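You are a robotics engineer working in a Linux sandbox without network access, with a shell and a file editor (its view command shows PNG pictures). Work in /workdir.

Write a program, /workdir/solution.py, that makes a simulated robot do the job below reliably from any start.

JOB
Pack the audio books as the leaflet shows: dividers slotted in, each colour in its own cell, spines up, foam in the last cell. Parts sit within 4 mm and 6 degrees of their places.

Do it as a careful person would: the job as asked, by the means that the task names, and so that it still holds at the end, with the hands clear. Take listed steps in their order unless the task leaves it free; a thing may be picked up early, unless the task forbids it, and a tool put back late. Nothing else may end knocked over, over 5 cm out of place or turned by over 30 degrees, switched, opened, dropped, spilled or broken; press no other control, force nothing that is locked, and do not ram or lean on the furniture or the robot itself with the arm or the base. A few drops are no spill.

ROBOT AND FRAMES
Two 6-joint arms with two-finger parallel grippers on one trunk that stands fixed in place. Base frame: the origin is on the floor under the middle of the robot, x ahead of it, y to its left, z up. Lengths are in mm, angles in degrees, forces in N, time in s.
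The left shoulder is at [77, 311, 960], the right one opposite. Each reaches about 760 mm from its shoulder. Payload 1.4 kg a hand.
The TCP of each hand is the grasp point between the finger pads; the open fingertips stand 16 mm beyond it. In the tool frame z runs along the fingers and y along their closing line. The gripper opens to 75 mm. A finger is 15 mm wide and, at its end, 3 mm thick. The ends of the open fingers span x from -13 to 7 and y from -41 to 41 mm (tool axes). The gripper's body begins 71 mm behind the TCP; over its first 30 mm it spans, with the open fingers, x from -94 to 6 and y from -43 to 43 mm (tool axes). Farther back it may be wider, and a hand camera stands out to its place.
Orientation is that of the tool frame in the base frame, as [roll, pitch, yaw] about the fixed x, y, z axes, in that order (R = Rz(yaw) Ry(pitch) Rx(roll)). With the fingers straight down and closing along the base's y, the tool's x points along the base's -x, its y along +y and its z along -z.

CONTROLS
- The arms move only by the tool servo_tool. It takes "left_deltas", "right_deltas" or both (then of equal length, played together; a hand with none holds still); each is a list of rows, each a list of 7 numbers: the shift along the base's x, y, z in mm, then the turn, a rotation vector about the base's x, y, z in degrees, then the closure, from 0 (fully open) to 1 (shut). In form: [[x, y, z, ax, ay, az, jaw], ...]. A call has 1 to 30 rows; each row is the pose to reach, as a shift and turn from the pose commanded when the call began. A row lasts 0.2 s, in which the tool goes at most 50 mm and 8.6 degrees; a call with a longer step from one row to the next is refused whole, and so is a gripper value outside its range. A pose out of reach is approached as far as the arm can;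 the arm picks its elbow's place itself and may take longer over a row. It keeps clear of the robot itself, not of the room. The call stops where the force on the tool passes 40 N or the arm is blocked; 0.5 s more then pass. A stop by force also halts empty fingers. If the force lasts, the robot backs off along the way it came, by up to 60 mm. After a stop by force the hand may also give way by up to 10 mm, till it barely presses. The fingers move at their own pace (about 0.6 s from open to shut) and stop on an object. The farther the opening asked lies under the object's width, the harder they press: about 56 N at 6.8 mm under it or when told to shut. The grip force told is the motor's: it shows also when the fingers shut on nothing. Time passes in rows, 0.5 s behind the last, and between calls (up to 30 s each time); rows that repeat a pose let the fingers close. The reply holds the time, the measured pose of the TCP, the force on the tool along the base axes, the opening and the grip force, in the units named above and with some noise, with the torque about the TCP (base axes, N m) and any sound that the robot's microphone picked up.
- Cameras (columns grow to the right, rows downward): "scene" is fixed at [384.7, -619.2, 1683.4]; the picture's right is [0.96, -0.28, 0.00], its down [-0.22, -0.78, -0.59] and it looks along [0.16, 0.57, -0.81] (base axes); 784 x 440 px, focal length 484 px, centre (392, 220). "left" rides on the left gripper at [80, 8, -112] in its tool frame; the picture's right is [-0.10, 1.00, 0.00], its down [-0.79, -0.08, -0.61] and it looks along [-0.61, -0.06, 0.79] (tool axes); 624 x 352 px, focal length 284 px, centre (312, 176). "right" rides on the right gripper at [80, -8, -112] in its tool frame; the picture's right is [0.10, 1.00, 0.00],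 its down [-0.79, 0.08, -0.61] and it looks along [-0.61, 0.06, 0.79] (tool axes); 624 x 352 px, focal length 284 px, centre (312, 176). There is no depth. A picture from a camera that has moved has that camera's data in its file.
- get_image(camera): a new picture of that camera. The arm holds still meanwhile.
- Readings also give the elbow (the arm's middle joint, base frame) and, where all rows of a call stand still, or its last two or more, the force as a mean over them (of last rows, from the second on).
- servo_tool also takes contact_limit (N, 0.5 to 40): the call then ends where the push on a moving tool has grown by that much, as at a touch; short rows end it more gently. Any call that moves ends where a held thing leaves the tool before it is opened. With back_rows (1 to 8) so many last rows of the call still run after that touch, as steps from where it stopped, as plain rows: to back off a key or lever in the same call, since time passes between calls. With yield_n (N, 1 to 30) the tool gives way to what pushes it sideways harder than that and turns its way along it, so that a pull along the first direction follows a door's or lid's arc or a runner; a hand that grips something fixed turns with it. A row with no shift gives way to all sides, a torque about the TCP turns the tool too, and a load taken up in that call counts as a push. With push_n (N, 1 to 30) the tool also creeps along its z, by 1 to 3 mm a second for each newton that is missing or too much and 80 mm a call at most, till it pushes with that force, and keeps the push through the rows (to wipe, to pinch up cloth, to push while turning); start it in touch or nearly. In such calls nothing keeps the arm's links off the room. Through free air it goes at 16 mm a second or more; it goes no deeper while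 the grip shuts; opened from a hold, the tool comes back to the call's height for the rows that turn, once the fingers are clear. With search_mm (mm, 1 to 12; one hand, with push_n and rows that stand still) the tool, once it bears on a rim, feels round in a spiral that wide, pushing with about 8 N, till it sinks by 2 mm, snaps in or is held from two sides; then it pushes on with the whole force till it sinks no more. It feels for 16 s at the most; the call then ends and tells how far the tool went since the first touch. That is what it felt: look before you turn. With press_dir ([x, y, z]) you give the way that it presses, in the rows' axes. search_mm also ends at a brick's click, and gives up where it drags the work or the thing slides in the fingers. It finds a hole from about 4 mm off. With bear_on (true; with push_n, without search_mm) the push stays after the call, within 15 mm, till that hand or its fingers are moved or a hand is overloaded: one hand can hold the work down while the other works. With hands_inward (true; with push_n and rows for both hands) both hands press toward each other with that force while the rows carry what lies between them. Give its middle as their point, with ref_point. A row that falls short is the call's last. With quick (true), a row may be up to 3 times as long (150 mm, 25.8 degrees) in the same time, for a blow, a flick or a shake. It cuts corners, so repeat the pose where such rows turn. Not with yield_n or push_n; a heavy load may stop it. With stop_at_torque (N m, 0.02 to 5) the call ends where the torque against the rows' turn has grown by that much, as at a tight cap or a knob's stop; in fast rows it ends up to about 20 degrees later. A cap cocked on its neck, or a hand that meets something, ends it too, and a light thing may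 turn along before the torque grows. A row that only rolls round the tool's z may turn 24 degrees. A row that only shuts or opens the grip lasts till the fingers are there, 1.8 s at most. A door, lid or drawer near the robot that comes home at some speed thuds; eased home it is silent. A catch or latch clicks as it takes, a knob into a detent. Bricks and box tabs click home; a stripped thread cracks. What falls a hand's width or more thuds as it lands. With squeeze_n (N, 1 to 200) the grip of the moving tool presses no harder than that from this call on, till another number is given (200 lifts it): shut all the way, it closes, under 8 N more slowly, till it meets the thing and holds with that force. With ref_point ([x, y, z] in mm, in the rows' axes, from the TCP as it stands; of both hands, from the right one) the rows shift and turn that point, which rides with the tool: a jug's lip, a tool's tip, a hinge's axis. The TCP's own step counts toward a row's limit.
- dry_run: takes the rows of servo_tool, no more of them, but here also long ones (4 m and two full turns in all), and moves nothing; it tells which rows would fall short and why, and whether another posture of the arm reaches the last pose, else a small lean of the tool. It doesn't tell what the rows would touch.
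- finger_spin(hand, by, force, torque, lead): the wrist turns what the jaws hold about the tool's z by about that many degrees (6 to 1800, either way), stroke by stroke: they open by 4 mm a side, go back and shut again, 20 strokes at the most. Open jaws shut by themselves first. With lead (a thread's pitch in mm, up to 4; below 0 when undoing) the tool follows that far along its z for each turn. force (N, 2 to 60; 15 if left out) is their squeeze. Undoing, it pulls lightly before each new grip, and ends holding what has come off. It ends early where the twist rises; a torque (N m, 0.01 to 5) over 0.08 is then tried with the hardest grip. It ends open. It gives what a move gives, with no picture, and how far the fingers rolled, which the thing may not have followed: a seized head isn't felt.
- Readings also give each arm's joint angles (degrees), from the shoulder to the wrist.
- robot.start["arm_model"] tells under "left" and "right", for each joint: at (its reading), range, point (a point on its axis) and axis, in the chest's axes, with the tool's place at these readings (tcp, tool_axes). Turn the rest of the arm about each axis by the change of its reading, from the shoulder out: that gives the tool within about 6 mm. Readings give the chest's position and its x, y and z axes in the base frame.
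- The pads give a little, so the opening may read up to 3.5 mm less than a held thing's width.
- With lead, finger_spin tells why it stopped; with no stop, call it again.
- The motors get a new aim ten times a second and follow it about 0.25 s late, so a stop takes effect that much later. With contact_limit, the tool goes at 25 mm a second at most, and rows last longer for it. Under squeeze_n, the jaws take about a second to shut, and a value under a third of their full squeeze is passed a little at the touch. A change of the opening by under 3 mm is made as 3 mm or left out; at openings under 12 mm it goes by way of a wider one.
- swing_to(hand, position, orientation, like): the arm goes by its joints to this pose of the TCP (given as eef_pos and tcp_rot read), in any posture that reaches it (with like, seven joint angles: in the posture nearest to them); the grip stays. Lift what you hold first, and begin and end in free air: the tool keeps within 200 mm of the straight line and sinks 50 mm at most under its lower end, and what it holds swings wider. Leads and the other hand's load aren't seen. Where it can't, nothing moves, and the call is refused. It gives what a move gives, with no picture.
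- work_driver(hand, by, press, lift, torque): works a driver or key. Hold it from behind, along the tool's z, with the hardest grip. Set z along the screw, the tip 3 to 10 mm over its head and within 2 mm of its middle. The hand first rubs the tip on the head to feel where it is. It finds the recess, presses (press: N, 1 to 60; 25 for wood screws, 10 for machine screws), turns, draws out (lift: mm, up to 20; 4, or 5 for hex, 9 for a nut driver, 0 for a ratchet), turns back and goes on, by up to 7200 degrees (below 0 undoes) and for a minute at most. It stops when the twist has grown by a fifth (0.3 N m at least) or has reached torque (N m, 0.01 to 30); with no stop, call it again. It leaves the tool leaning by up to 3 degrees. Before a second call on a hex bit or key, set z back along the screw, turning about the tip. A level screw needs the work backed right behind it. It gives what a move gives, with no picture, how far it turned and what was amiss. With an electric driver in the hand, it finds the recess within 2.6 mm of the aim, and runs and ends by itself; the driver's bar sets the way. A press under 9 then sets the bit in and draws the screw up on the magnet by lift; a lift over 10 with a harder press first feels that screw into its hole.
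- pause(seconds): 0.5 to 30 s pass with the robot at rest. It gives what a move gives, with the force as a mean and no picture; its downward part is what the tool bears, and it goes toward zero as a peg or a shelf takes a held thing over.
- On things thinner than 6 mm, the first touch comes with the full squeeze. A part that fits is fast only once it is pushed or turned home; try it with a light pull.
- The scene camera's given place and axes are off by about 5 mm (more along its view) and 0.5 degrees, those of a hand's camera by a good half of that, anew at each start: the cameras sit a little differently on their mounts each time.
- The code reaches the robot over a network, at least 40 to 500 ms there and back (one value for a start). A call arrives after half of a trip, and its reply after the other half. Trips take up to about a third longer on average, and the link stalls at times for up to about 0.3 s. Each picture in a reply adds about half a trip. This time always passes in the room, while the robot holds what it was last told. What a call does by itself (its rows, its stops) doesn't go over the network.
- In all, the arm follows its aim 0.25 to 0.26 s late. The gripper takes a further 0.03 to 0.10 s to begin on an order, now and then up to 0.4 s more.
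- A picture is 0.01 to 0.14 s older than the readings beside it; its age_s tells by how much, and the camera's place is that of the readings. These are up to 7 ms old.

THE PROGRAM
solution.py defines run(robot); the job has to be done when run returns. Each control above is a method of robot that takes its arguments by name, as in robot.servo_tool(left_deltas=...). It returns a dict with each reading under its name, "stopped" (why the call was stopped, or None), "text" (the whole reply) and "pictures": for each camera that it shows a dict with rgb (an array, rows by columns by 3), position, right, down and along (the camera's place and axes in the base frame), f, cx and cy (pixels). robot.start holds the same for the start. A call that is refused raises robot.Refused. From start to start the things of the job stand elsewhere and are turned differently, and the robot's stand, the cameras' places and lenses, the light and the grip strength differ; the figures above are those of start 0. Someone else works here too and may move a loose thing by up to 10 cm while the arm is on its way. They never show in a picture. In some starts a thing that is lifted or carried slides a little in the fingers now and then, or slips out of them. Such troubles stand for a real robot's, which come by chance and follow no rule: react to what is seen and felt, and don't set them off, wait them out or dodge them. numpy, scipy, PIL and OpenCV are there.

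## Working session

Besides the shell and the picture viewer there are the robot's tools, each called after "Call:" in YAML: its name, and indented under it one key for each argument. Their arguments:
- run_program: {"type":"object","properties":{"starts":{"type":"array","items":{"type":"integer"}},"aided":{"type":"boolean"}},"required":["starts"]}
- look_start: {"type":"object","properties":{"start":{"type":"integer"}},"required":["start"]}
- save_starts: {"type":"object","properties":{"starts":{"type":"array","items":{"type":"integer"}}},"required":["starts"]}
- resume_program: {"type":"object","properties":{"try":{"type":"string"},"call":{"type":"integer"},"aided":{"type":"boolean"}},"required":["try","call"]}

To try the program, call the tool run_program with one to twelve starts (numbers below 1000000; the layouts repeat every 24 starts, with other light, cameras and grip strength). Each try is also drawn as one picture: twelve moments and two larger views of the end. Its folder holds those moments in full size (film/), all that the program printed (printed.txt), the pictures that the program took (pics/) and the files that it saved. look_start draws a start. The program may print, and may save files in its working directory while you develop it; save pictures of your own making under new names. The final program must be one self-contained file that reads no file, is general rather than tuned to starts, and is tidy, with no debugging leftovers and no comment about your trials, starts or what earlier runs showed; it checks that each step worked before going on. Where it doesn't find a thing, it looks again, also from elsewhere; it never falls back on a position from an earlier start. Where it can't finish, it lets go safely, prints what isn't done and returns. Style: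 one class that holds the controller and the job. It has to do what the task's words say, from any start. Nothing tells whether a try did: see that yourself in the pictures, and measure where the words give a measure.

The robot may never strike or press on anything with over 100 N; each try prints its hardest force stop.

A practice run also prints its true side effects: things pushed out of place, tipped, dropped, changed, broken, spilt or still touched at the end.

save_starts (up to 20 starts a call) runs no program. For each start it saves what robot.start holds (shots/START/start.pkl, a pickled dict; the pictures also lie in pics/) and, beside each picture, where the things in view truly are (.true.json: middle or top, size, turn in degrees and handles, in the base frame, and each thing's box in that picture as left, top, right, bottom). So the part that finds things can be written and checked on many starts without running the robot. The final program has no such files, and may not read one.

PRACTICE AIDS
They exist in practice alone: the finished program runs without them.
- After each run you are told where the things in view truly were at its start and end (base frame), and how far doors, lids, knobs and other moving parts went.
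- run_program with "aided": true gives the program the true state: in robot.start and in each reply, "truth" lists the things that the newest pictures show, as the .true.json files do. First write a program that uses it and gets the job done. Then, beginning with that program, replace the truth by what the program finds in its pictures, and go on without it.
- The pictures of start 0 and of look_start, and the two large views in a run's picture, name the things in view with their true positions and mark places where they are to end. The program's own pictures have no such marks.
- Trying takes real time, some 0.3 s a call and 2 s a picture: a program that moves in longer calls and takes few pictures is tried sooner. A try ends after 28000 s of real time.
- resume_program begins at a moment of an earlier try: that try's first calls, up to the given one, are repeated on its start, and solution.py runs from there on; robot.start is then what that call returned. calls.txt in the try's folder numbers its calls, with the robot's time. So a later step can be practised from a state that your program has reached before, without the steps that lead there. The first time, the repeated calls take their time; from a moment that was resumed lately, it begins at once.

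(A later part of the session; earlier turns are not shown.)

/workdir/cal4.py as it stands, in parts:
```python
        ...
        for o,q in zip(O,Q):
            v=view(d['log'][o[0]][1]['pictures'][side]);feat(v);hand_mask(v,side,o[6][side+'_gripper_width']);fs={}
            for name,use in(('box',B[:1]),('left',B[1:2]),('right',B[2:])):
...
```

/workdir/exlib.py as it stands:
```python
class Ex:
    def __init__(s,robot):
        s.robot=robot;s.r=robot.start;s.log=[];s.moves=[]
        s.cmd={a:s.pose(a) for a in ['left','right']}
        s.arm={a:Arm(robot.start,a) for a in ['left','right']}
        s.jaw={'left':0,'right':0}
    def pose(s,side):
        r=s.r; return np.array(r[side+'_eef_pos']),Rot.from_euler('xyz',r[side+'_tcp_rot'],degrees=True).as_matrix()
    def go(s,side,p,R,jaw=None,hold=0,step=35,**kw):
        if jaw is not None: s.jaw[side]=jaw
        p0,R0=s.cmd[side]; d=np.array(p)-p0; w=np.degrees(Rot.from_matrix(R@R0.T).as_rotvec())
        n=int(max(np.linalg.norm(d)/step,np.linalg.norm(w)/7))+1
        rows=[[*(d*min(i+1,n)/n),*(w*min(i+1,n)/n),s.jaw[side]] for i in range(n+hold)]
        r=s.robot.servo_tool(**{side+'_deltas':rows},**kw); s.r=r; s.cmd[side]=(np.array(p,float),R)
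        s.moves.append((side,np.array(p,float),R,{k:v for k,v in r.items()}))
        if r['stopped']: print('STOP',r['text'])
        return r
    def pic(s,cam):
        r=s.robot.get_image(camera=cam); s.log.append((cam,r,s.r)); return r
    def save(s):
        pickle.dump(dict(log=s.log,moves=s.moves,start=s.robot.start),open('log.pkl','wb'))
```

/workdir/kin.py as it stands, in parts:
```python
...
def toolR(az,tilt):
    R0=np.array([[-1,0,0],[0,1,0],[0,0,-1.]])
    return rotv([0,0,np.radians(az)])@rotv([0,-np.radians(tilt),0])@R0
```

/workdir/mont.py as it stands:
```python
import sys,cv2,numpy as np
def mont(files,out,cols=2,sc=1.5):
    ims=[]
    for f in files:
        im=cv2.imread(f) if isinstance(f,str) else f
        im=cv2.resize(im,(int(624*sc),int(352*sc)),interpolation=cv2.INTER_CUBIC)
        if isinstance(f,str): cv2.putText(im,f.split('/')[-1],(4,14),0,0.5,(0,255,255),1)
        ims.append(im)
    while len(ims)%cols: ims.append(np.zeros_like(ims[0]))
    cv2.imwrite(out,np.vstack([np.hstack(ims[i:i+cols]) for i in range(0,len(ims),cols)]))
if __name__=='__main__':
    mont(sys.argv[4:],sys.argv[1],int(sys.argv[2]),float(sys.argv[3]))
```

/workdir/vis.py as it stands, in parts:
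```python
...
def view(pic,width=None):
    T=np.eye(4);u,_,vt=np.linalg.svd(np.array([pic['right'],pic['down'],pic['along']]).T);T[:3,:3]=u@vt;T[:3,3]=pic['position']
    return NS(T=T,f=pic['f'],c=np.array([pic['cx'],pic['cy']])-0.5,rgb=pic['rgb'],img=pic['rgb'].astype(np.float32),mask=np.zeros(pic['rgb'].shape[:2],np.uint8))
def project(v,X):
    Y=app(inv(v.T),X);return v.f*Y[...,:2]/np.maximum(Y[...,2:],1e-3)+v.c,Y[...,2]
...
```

View /workdir/runs/006_start0/film.png

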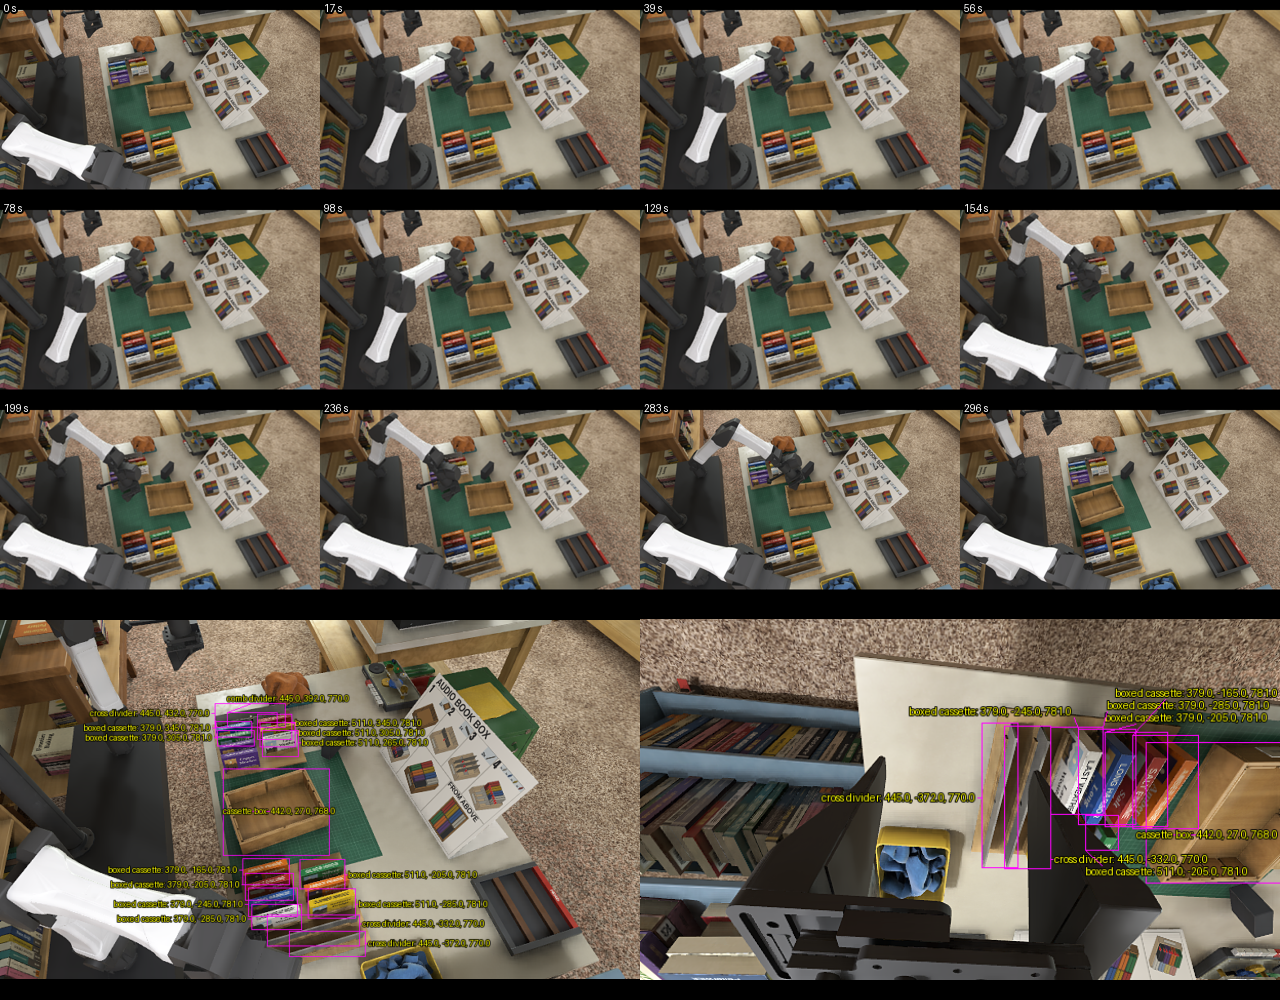

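```bash
cd /workdir && python3 mont.py v/m.png 2 1.3 runs/006_start0/pics/127_left.png runs/006_start0/pics/136_left.png runs/006_start8/pics/127_left.png runs/006_start8/pics/136_left.png; cat runs/006_start0/pics/127_left.json; python3 -c "
import pickle;s=pickle.load(open('shots/0/start.pkl','rb'));print(s['text']);print(s['arm_model']['left'])"
```

```text
{"position": [393.6, 142.7, 942.6], "right": [0.1936, 0.9801, 0.044], "down": [0.3742, -0.1152, 0.9202], "along": [0.9069, -0.1616, -0.3891], "f": 284.0, "cx": 312.0, "cy": 176.0, "age_s": 0.031}clock: 0.0
left_eef_pos: [260.6, 460.8, 990.3]
left_tcp_rot: [179.5, -0.1, -179.9]
left_wrist_force: [0.6, -0.5, 0.3]
left_moment: [-0.02, 0.0, 0.04]
left_gripper_width: 75.0
left_finger_force: 0.0
left_joint angles: [-33.1, 4.3, 0.0, 97.8, 77.7, 90.5, -33.0]
left_elbow: [94.1, 321.9, 1223.0]
right_eef_pos: [262.0, -461.4, 1014.0]
right_tcp_rot: [-179.2, 0.0, 179.9]
right_wrist_force: [-0.5, 0.7, -0.7]
right_moment: [-0.02, -0.01, 0.0]
right_gripper_width: 75.0
right_finger_force: 0.0
right_joint angles: [-32.9, 4.8, 0.0, 91.8, 82.9, 90.7, -32.8]
right_elbow: [94.9, -322.8, 1223.0]
chest position: [0.1, -0.1, 960.2]
chest axes: [[1.0, -0.0004, 0.0], [0.0004, 1.0, 0.0], [0.0, 0.0, 1.0]]
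{'at': [-33.12, 4.32, 0.0, 97.78, 77.72, 90.47, -32.98], 'range': [[-148.0, 173.0], [-88.0, 118.0], [0.0, 0.0], [2.0, 175.0], [-88.0, 88.0], [2.0, 178.0], [-118.0, 118.0]], 'point': [[60.0, 300.0, -40.9], [76.8, 310.9, 0.0], [76.8, 310.9, 0.0], [93.4, 321.8, 263.2], [304.6, 459.5, 270.5], [337.9, 481.3, 196.7], [304.7, 460.0, 161.2]], 'axis': [[0.0, 0.0, -1.0], [-0.5464, 0.8375, 0.0], [0.0, 0.0, 0.0], [-0.5464, 0.8375, 0.0], [-0.5464, 0.8375, 0.0], [0.8375, 0.5464, 0.0031], [0.002, -0.0086, 1.0]], 'slides': [False, False, False, False, False, False, False], 'tcp': [260.5, 461.0, 30.3], 'tool_axes': [[-1.0, -0.0025, 0.0019], [-0.0025, 1.0, 0.0086], [-0.002, 0.0086, -1.0]]}[ WARN:0@0.026] global loadsave.cpp:275 findDecoder imread_('runs/006_start8/pics/127_left.png'): can't open/read file: check file path/integrity
Traceback (most recent call last):
  File "/workdir/mont.py", line 12, in <module>
    mont(sys.argv[4:],sys.argv[1],int(sys.argv[2]),float(sys.argv[3]))
    ~~~~^^^^^^^^^^^^^^^^^^^^^^^^^^^^^^^^^^^^^^^^^^^^^^^^^^^^^^^^^^^^^^
  File "/workdir/mont.py", line 6, in mont
    im=cv2.resize(im,(int(624*sc),int(352*sc)),interpolation=cv2.INTER_CUBIC)
cv2.error: OpenCV(4.12.0) /io/opencv/modules/imgproc/src/resize.cpp:4208: error: (-215:Assertion failed) !ssize.empty() in function 'resize'
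```

View /workdir/v/m.png

```text
The path /workdir/v/m.png does not exist. Please provide a valid path.
```

```bash
cd /workdir && ls runs/006_start8/pics | grep png; python3 mont.py v/m.png 2 1.3 runs/006_start0/pics/127_left.png runs/006_start0/pics/136_left.png $(ls runs/006_start8/pics/1*_left.png | sed -n '1p;4p')
```

```text
000_left.png
000_right.png
000_scene.png
128_left.png
131_left.png
132_scene.png
134_left.png
136_left.png
137_scene.png
141_scene.png
```

View /workdir/v/m.png

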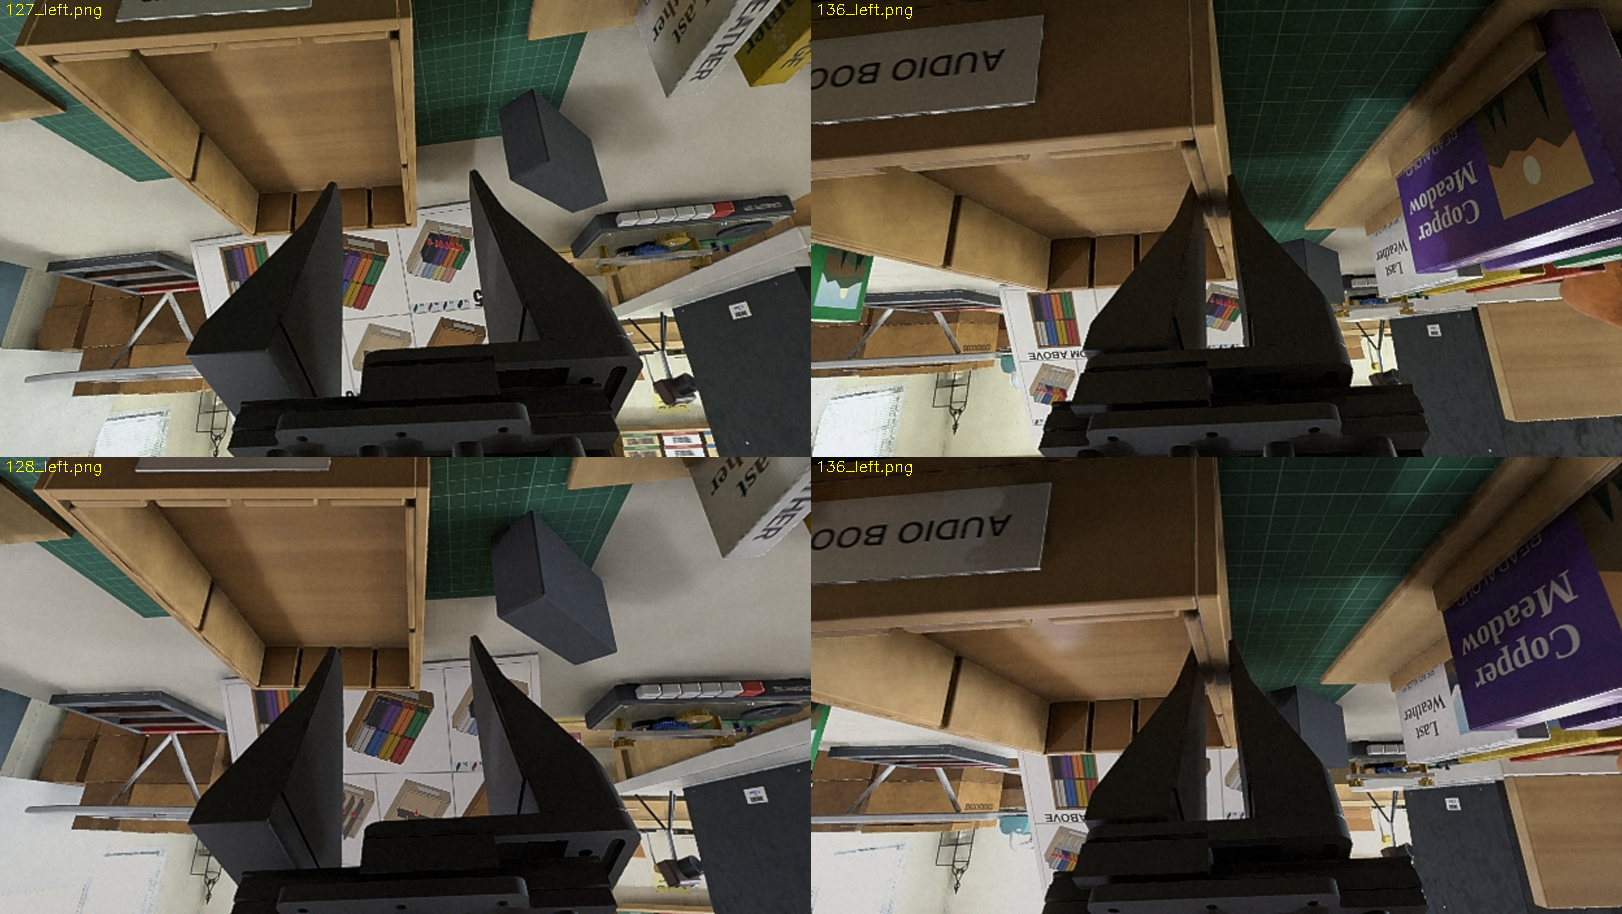

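```bash
cd /workdir && cat crop.py && python3 crop.py v/m.png 4 runs/006_start0/pics/136_left.png 0 60 360 240
```

```text
import sys,cv2,numpy as np
# crop.py out scale file x0 y0 x1 y1 [file x0 ...]
out=sys.argv[1];sc=float(sys.argv[2]);a=sys.argv[3:];ims=[]
for i in range(0,len(a),5):
    im=cv2.imread(a[i]);x0,y0,x1,y1=map(int,a[i+1:i+5])
    ims.append(cv2.resize(im[y0:y1,x0:x1],None,fx=sc,fy=sc,interpolation=cv2.INTER_CUBIC))
w=max(i.shape[1] for i in ims)
cv2.imwrite(out,np.vstack([np.pad(i,((0,4),(0,w-i.shape[1]),(0,0))) for i in ims]))
```

View /workdir/v/m.png

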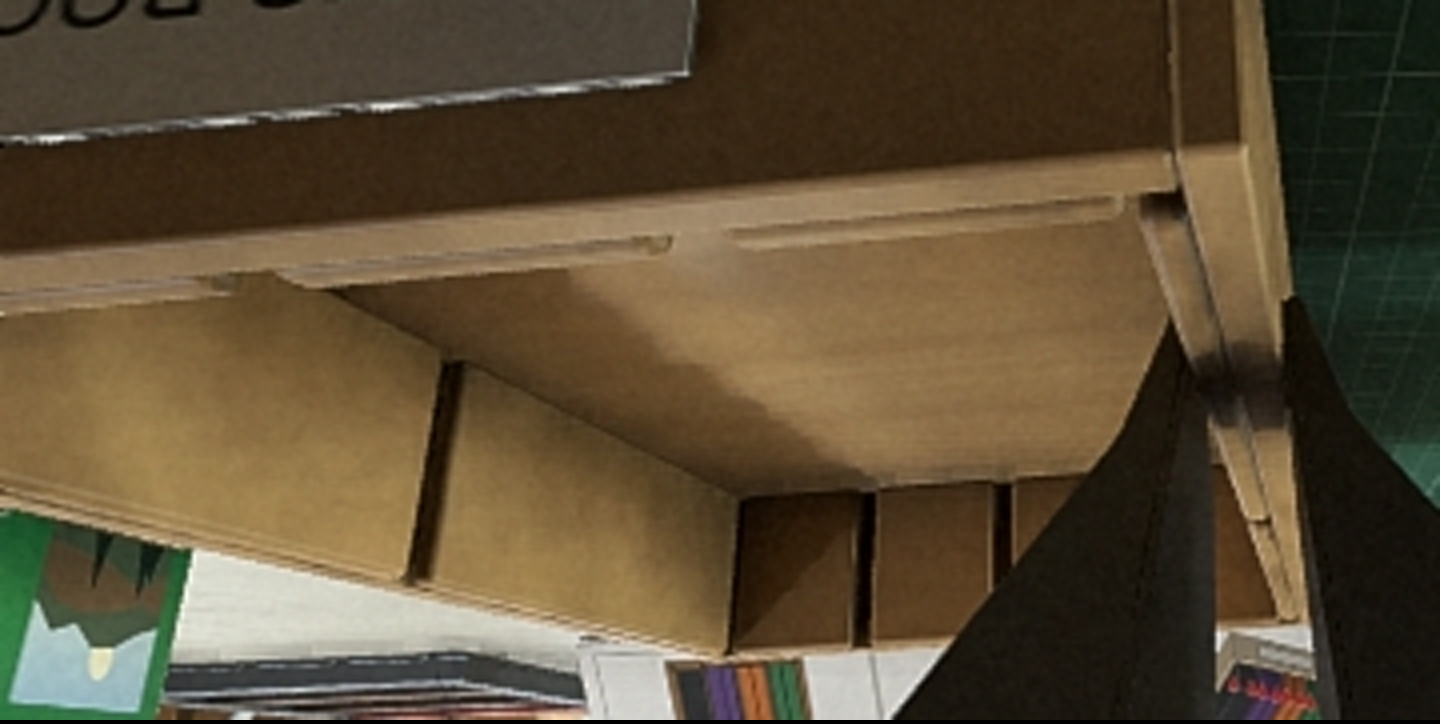

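```bash
cd /workdir && cat > top.py <<'EOF'
import sys,pickle,cv2,numpy as np
from vis import *
ims=[]
for n in map(int,sys.argv[1:]):
    s=pickle.load(open(f'shots/{n}/start.pkl','rb'));v=view(s['pictures']['scene'])
    xs=np.arange(920,180,-2.4);ys=np.arange(520,-440,-2.4);X,Y=np.meshgrid(xs,ys,indexing='ij')
    uv,_=project(v,np.stack([X,Y,X*0+745],-1));im=cv2.remap(v.rgb[...,::-1],uv[...,0].astype(np.float32),uv[...,1].astype(np.float32),cv2.INTER_LINEAR)
    for x in range(200,901,100): cv2.putText(im,str(x),(0,int((920-x)/2.4)),0,.3,(0,255,255));cv2.line(im,(20,int((920-x)/2.4)),(28,int((920-x)/2.4)),(0,255,255))
    for y in range(-400,501,100): cv2.line(im,(int((520-y)/2.4),300),(int((520-y)/2.4),308),(0,255,255) if y else(0,0,255))
    cv2.putText(im,str(n),(360,20),0,.7,(0,0,255),2);ims.append(im)
cv2.imwrite('v/m.png',np.vstack([np.hstack(ims[i:i+4]) for i in range(0,len(ims),4)]))
EOF
python3 top.py 0 1 2 3 4 5 6 7 8 9 10 11; cp v/m.png v/m1.png; python3 top.py 12 13 14 15 16 17 18 19 20 21 22 23
```

```text
(no output)
```

View /workdir/v/m1.png

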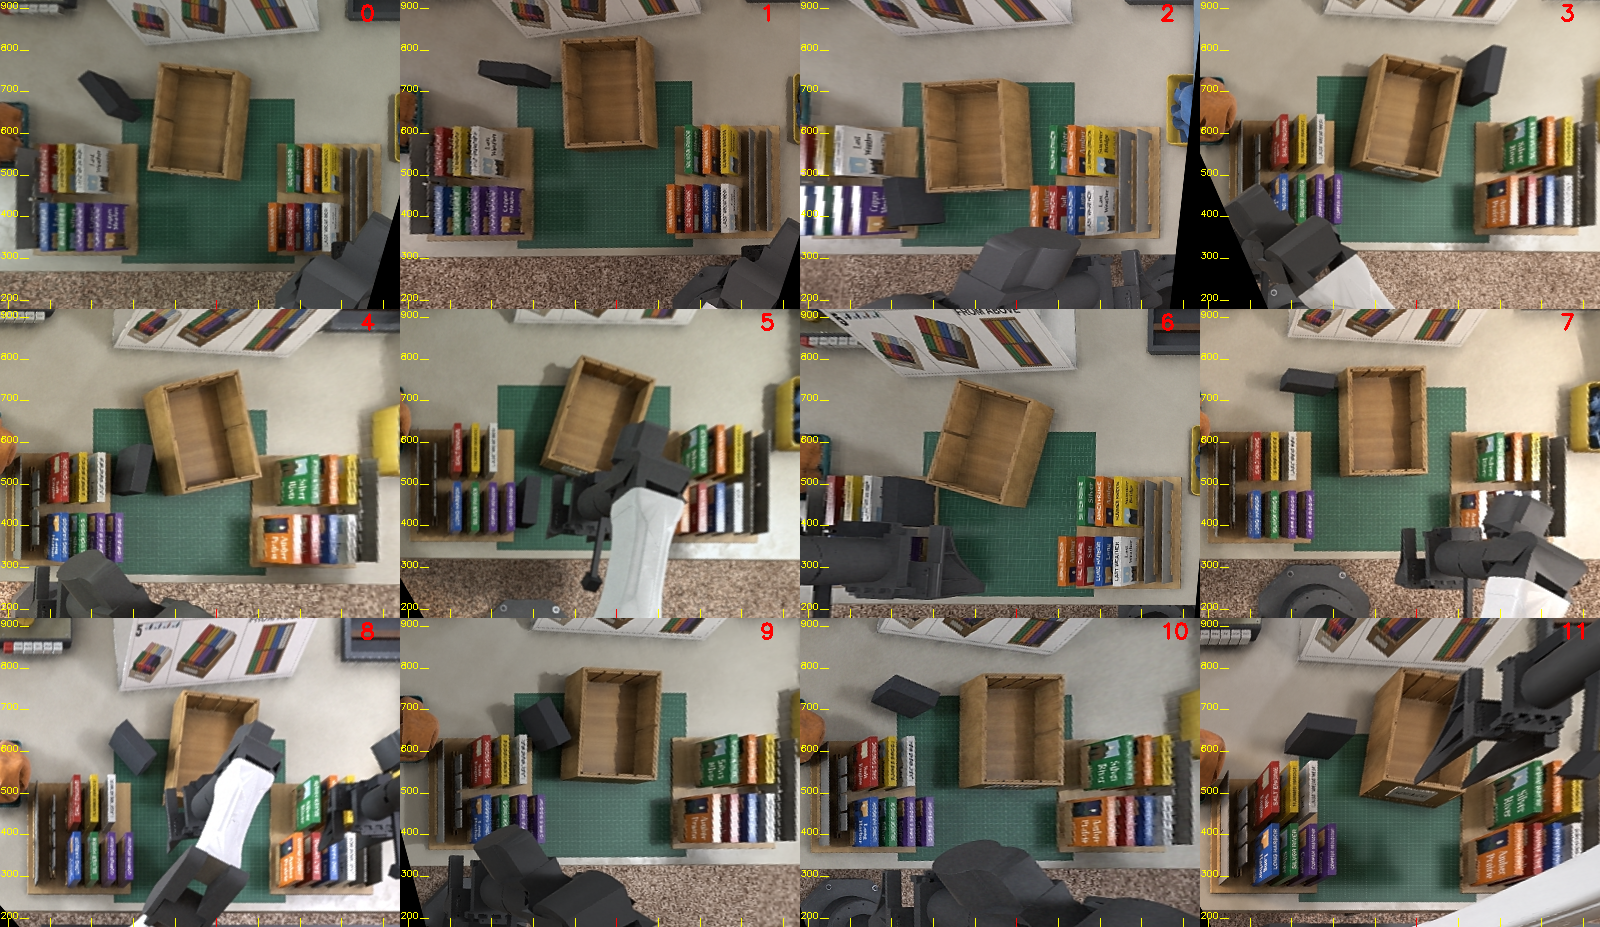

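View /workdir/v/m.png

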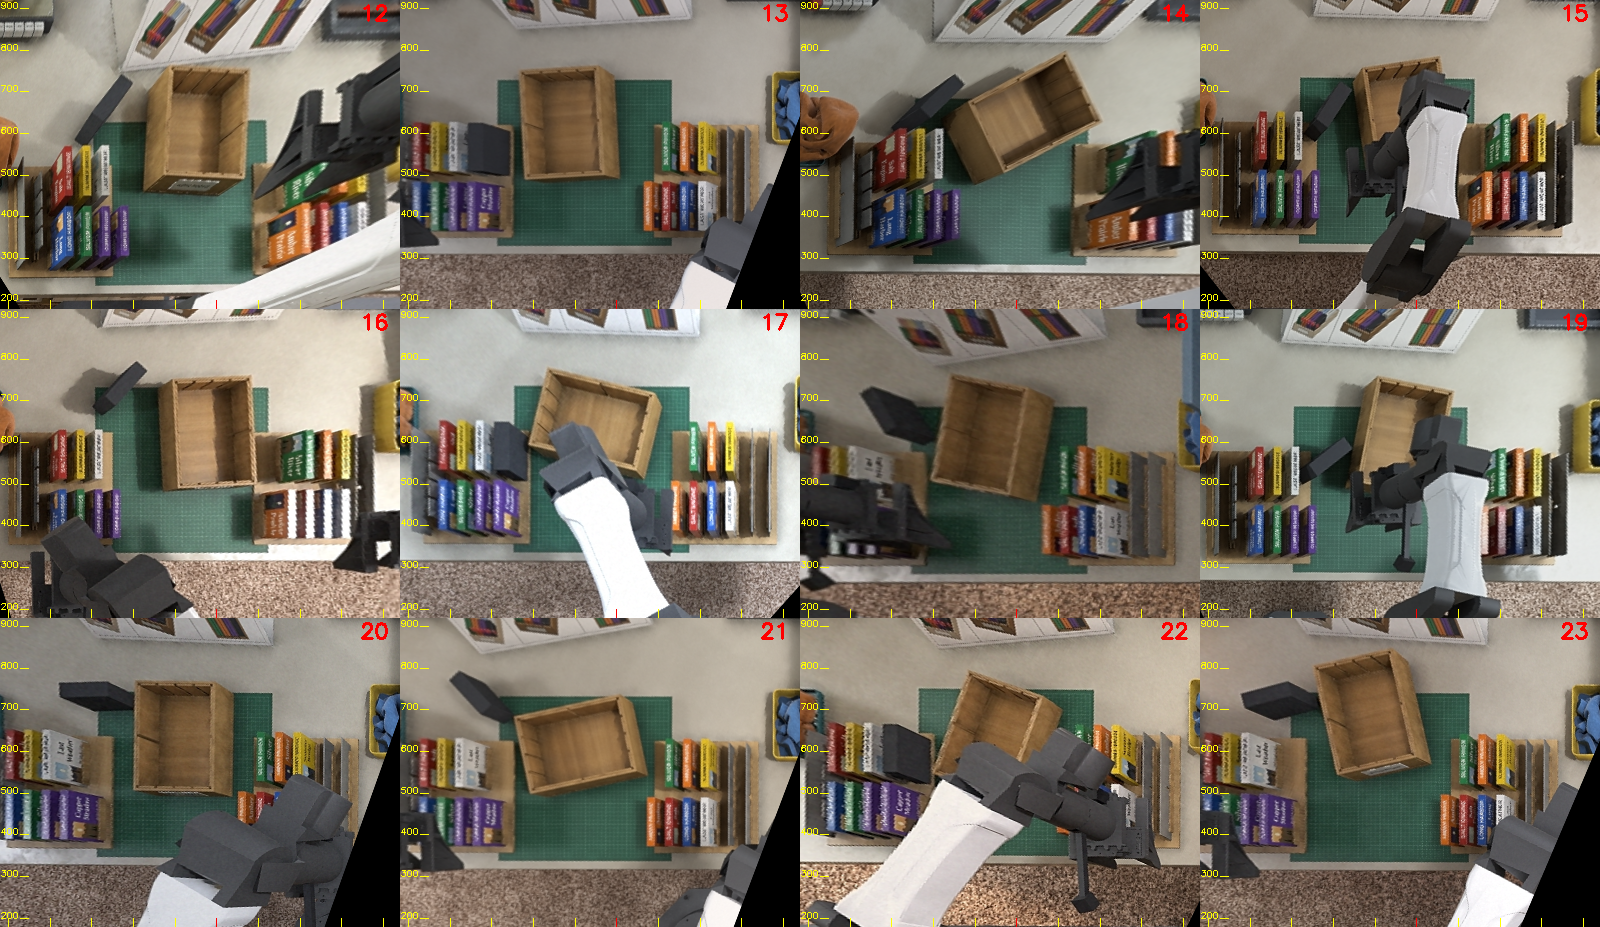

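```bash
cd /workdir && df -h . | tail -1 && cat > ex4.py <<'EOF'
def run(robot):
    e=Ex(robot)
    box=[t for t in robot.start['truth'] if t['name']=='cassette box'][0]['centre']
    divs=sorted([t['centre'] for t in robot.start['truth'] if 'divider' in t['name']],key=lambda c:c[1])
    rx=divs[0][0]; dy=0 if divs[0][1] in(-372,-332,392,432) else 50
    for a,sg in (('left',1),('right',-1)): e.go(a,[250,480*sg,1030],toolR(0,0),step=45)
    e.pic('scene')
    for a,sg,ry in (('left',1,325+dy),('right',-1,-265+dy)):
        for p,az,t in(((rx-115,ry,990),0,0),((rx-90,ry-sg*120,940),sg*25,8),((rx-40,sg*110+dy,960),-sg*15,15),((rx+20,sg*231+dy,950),-sg*70,25)):
            e.go(a,p,toolR(az,t),step=45,hold=1);e.pic(a)
        e.go(a,[250,480*sg,1030],toolR(0,0),step=45)
    for c,r,rr in e.log:
        for p in r['pictures'].values(): p['rgb']=cv2.imencode('.png',p['rgb'])[1]
    s=dict(robot.start);s['pictures']={k:dict(v,rgb=None) for k,v in s['pictures'].items()}
    pickle.dump(dict(log=e.log,start=s,rx=rx,dy=dy),open('log.pkl','wb'))
EOF
(echo "import cv2"; cat kin.py exlib.py ex4.py) > solution.py
```

```text
/dev/vda        252G  2.5G   79G   4% /
```

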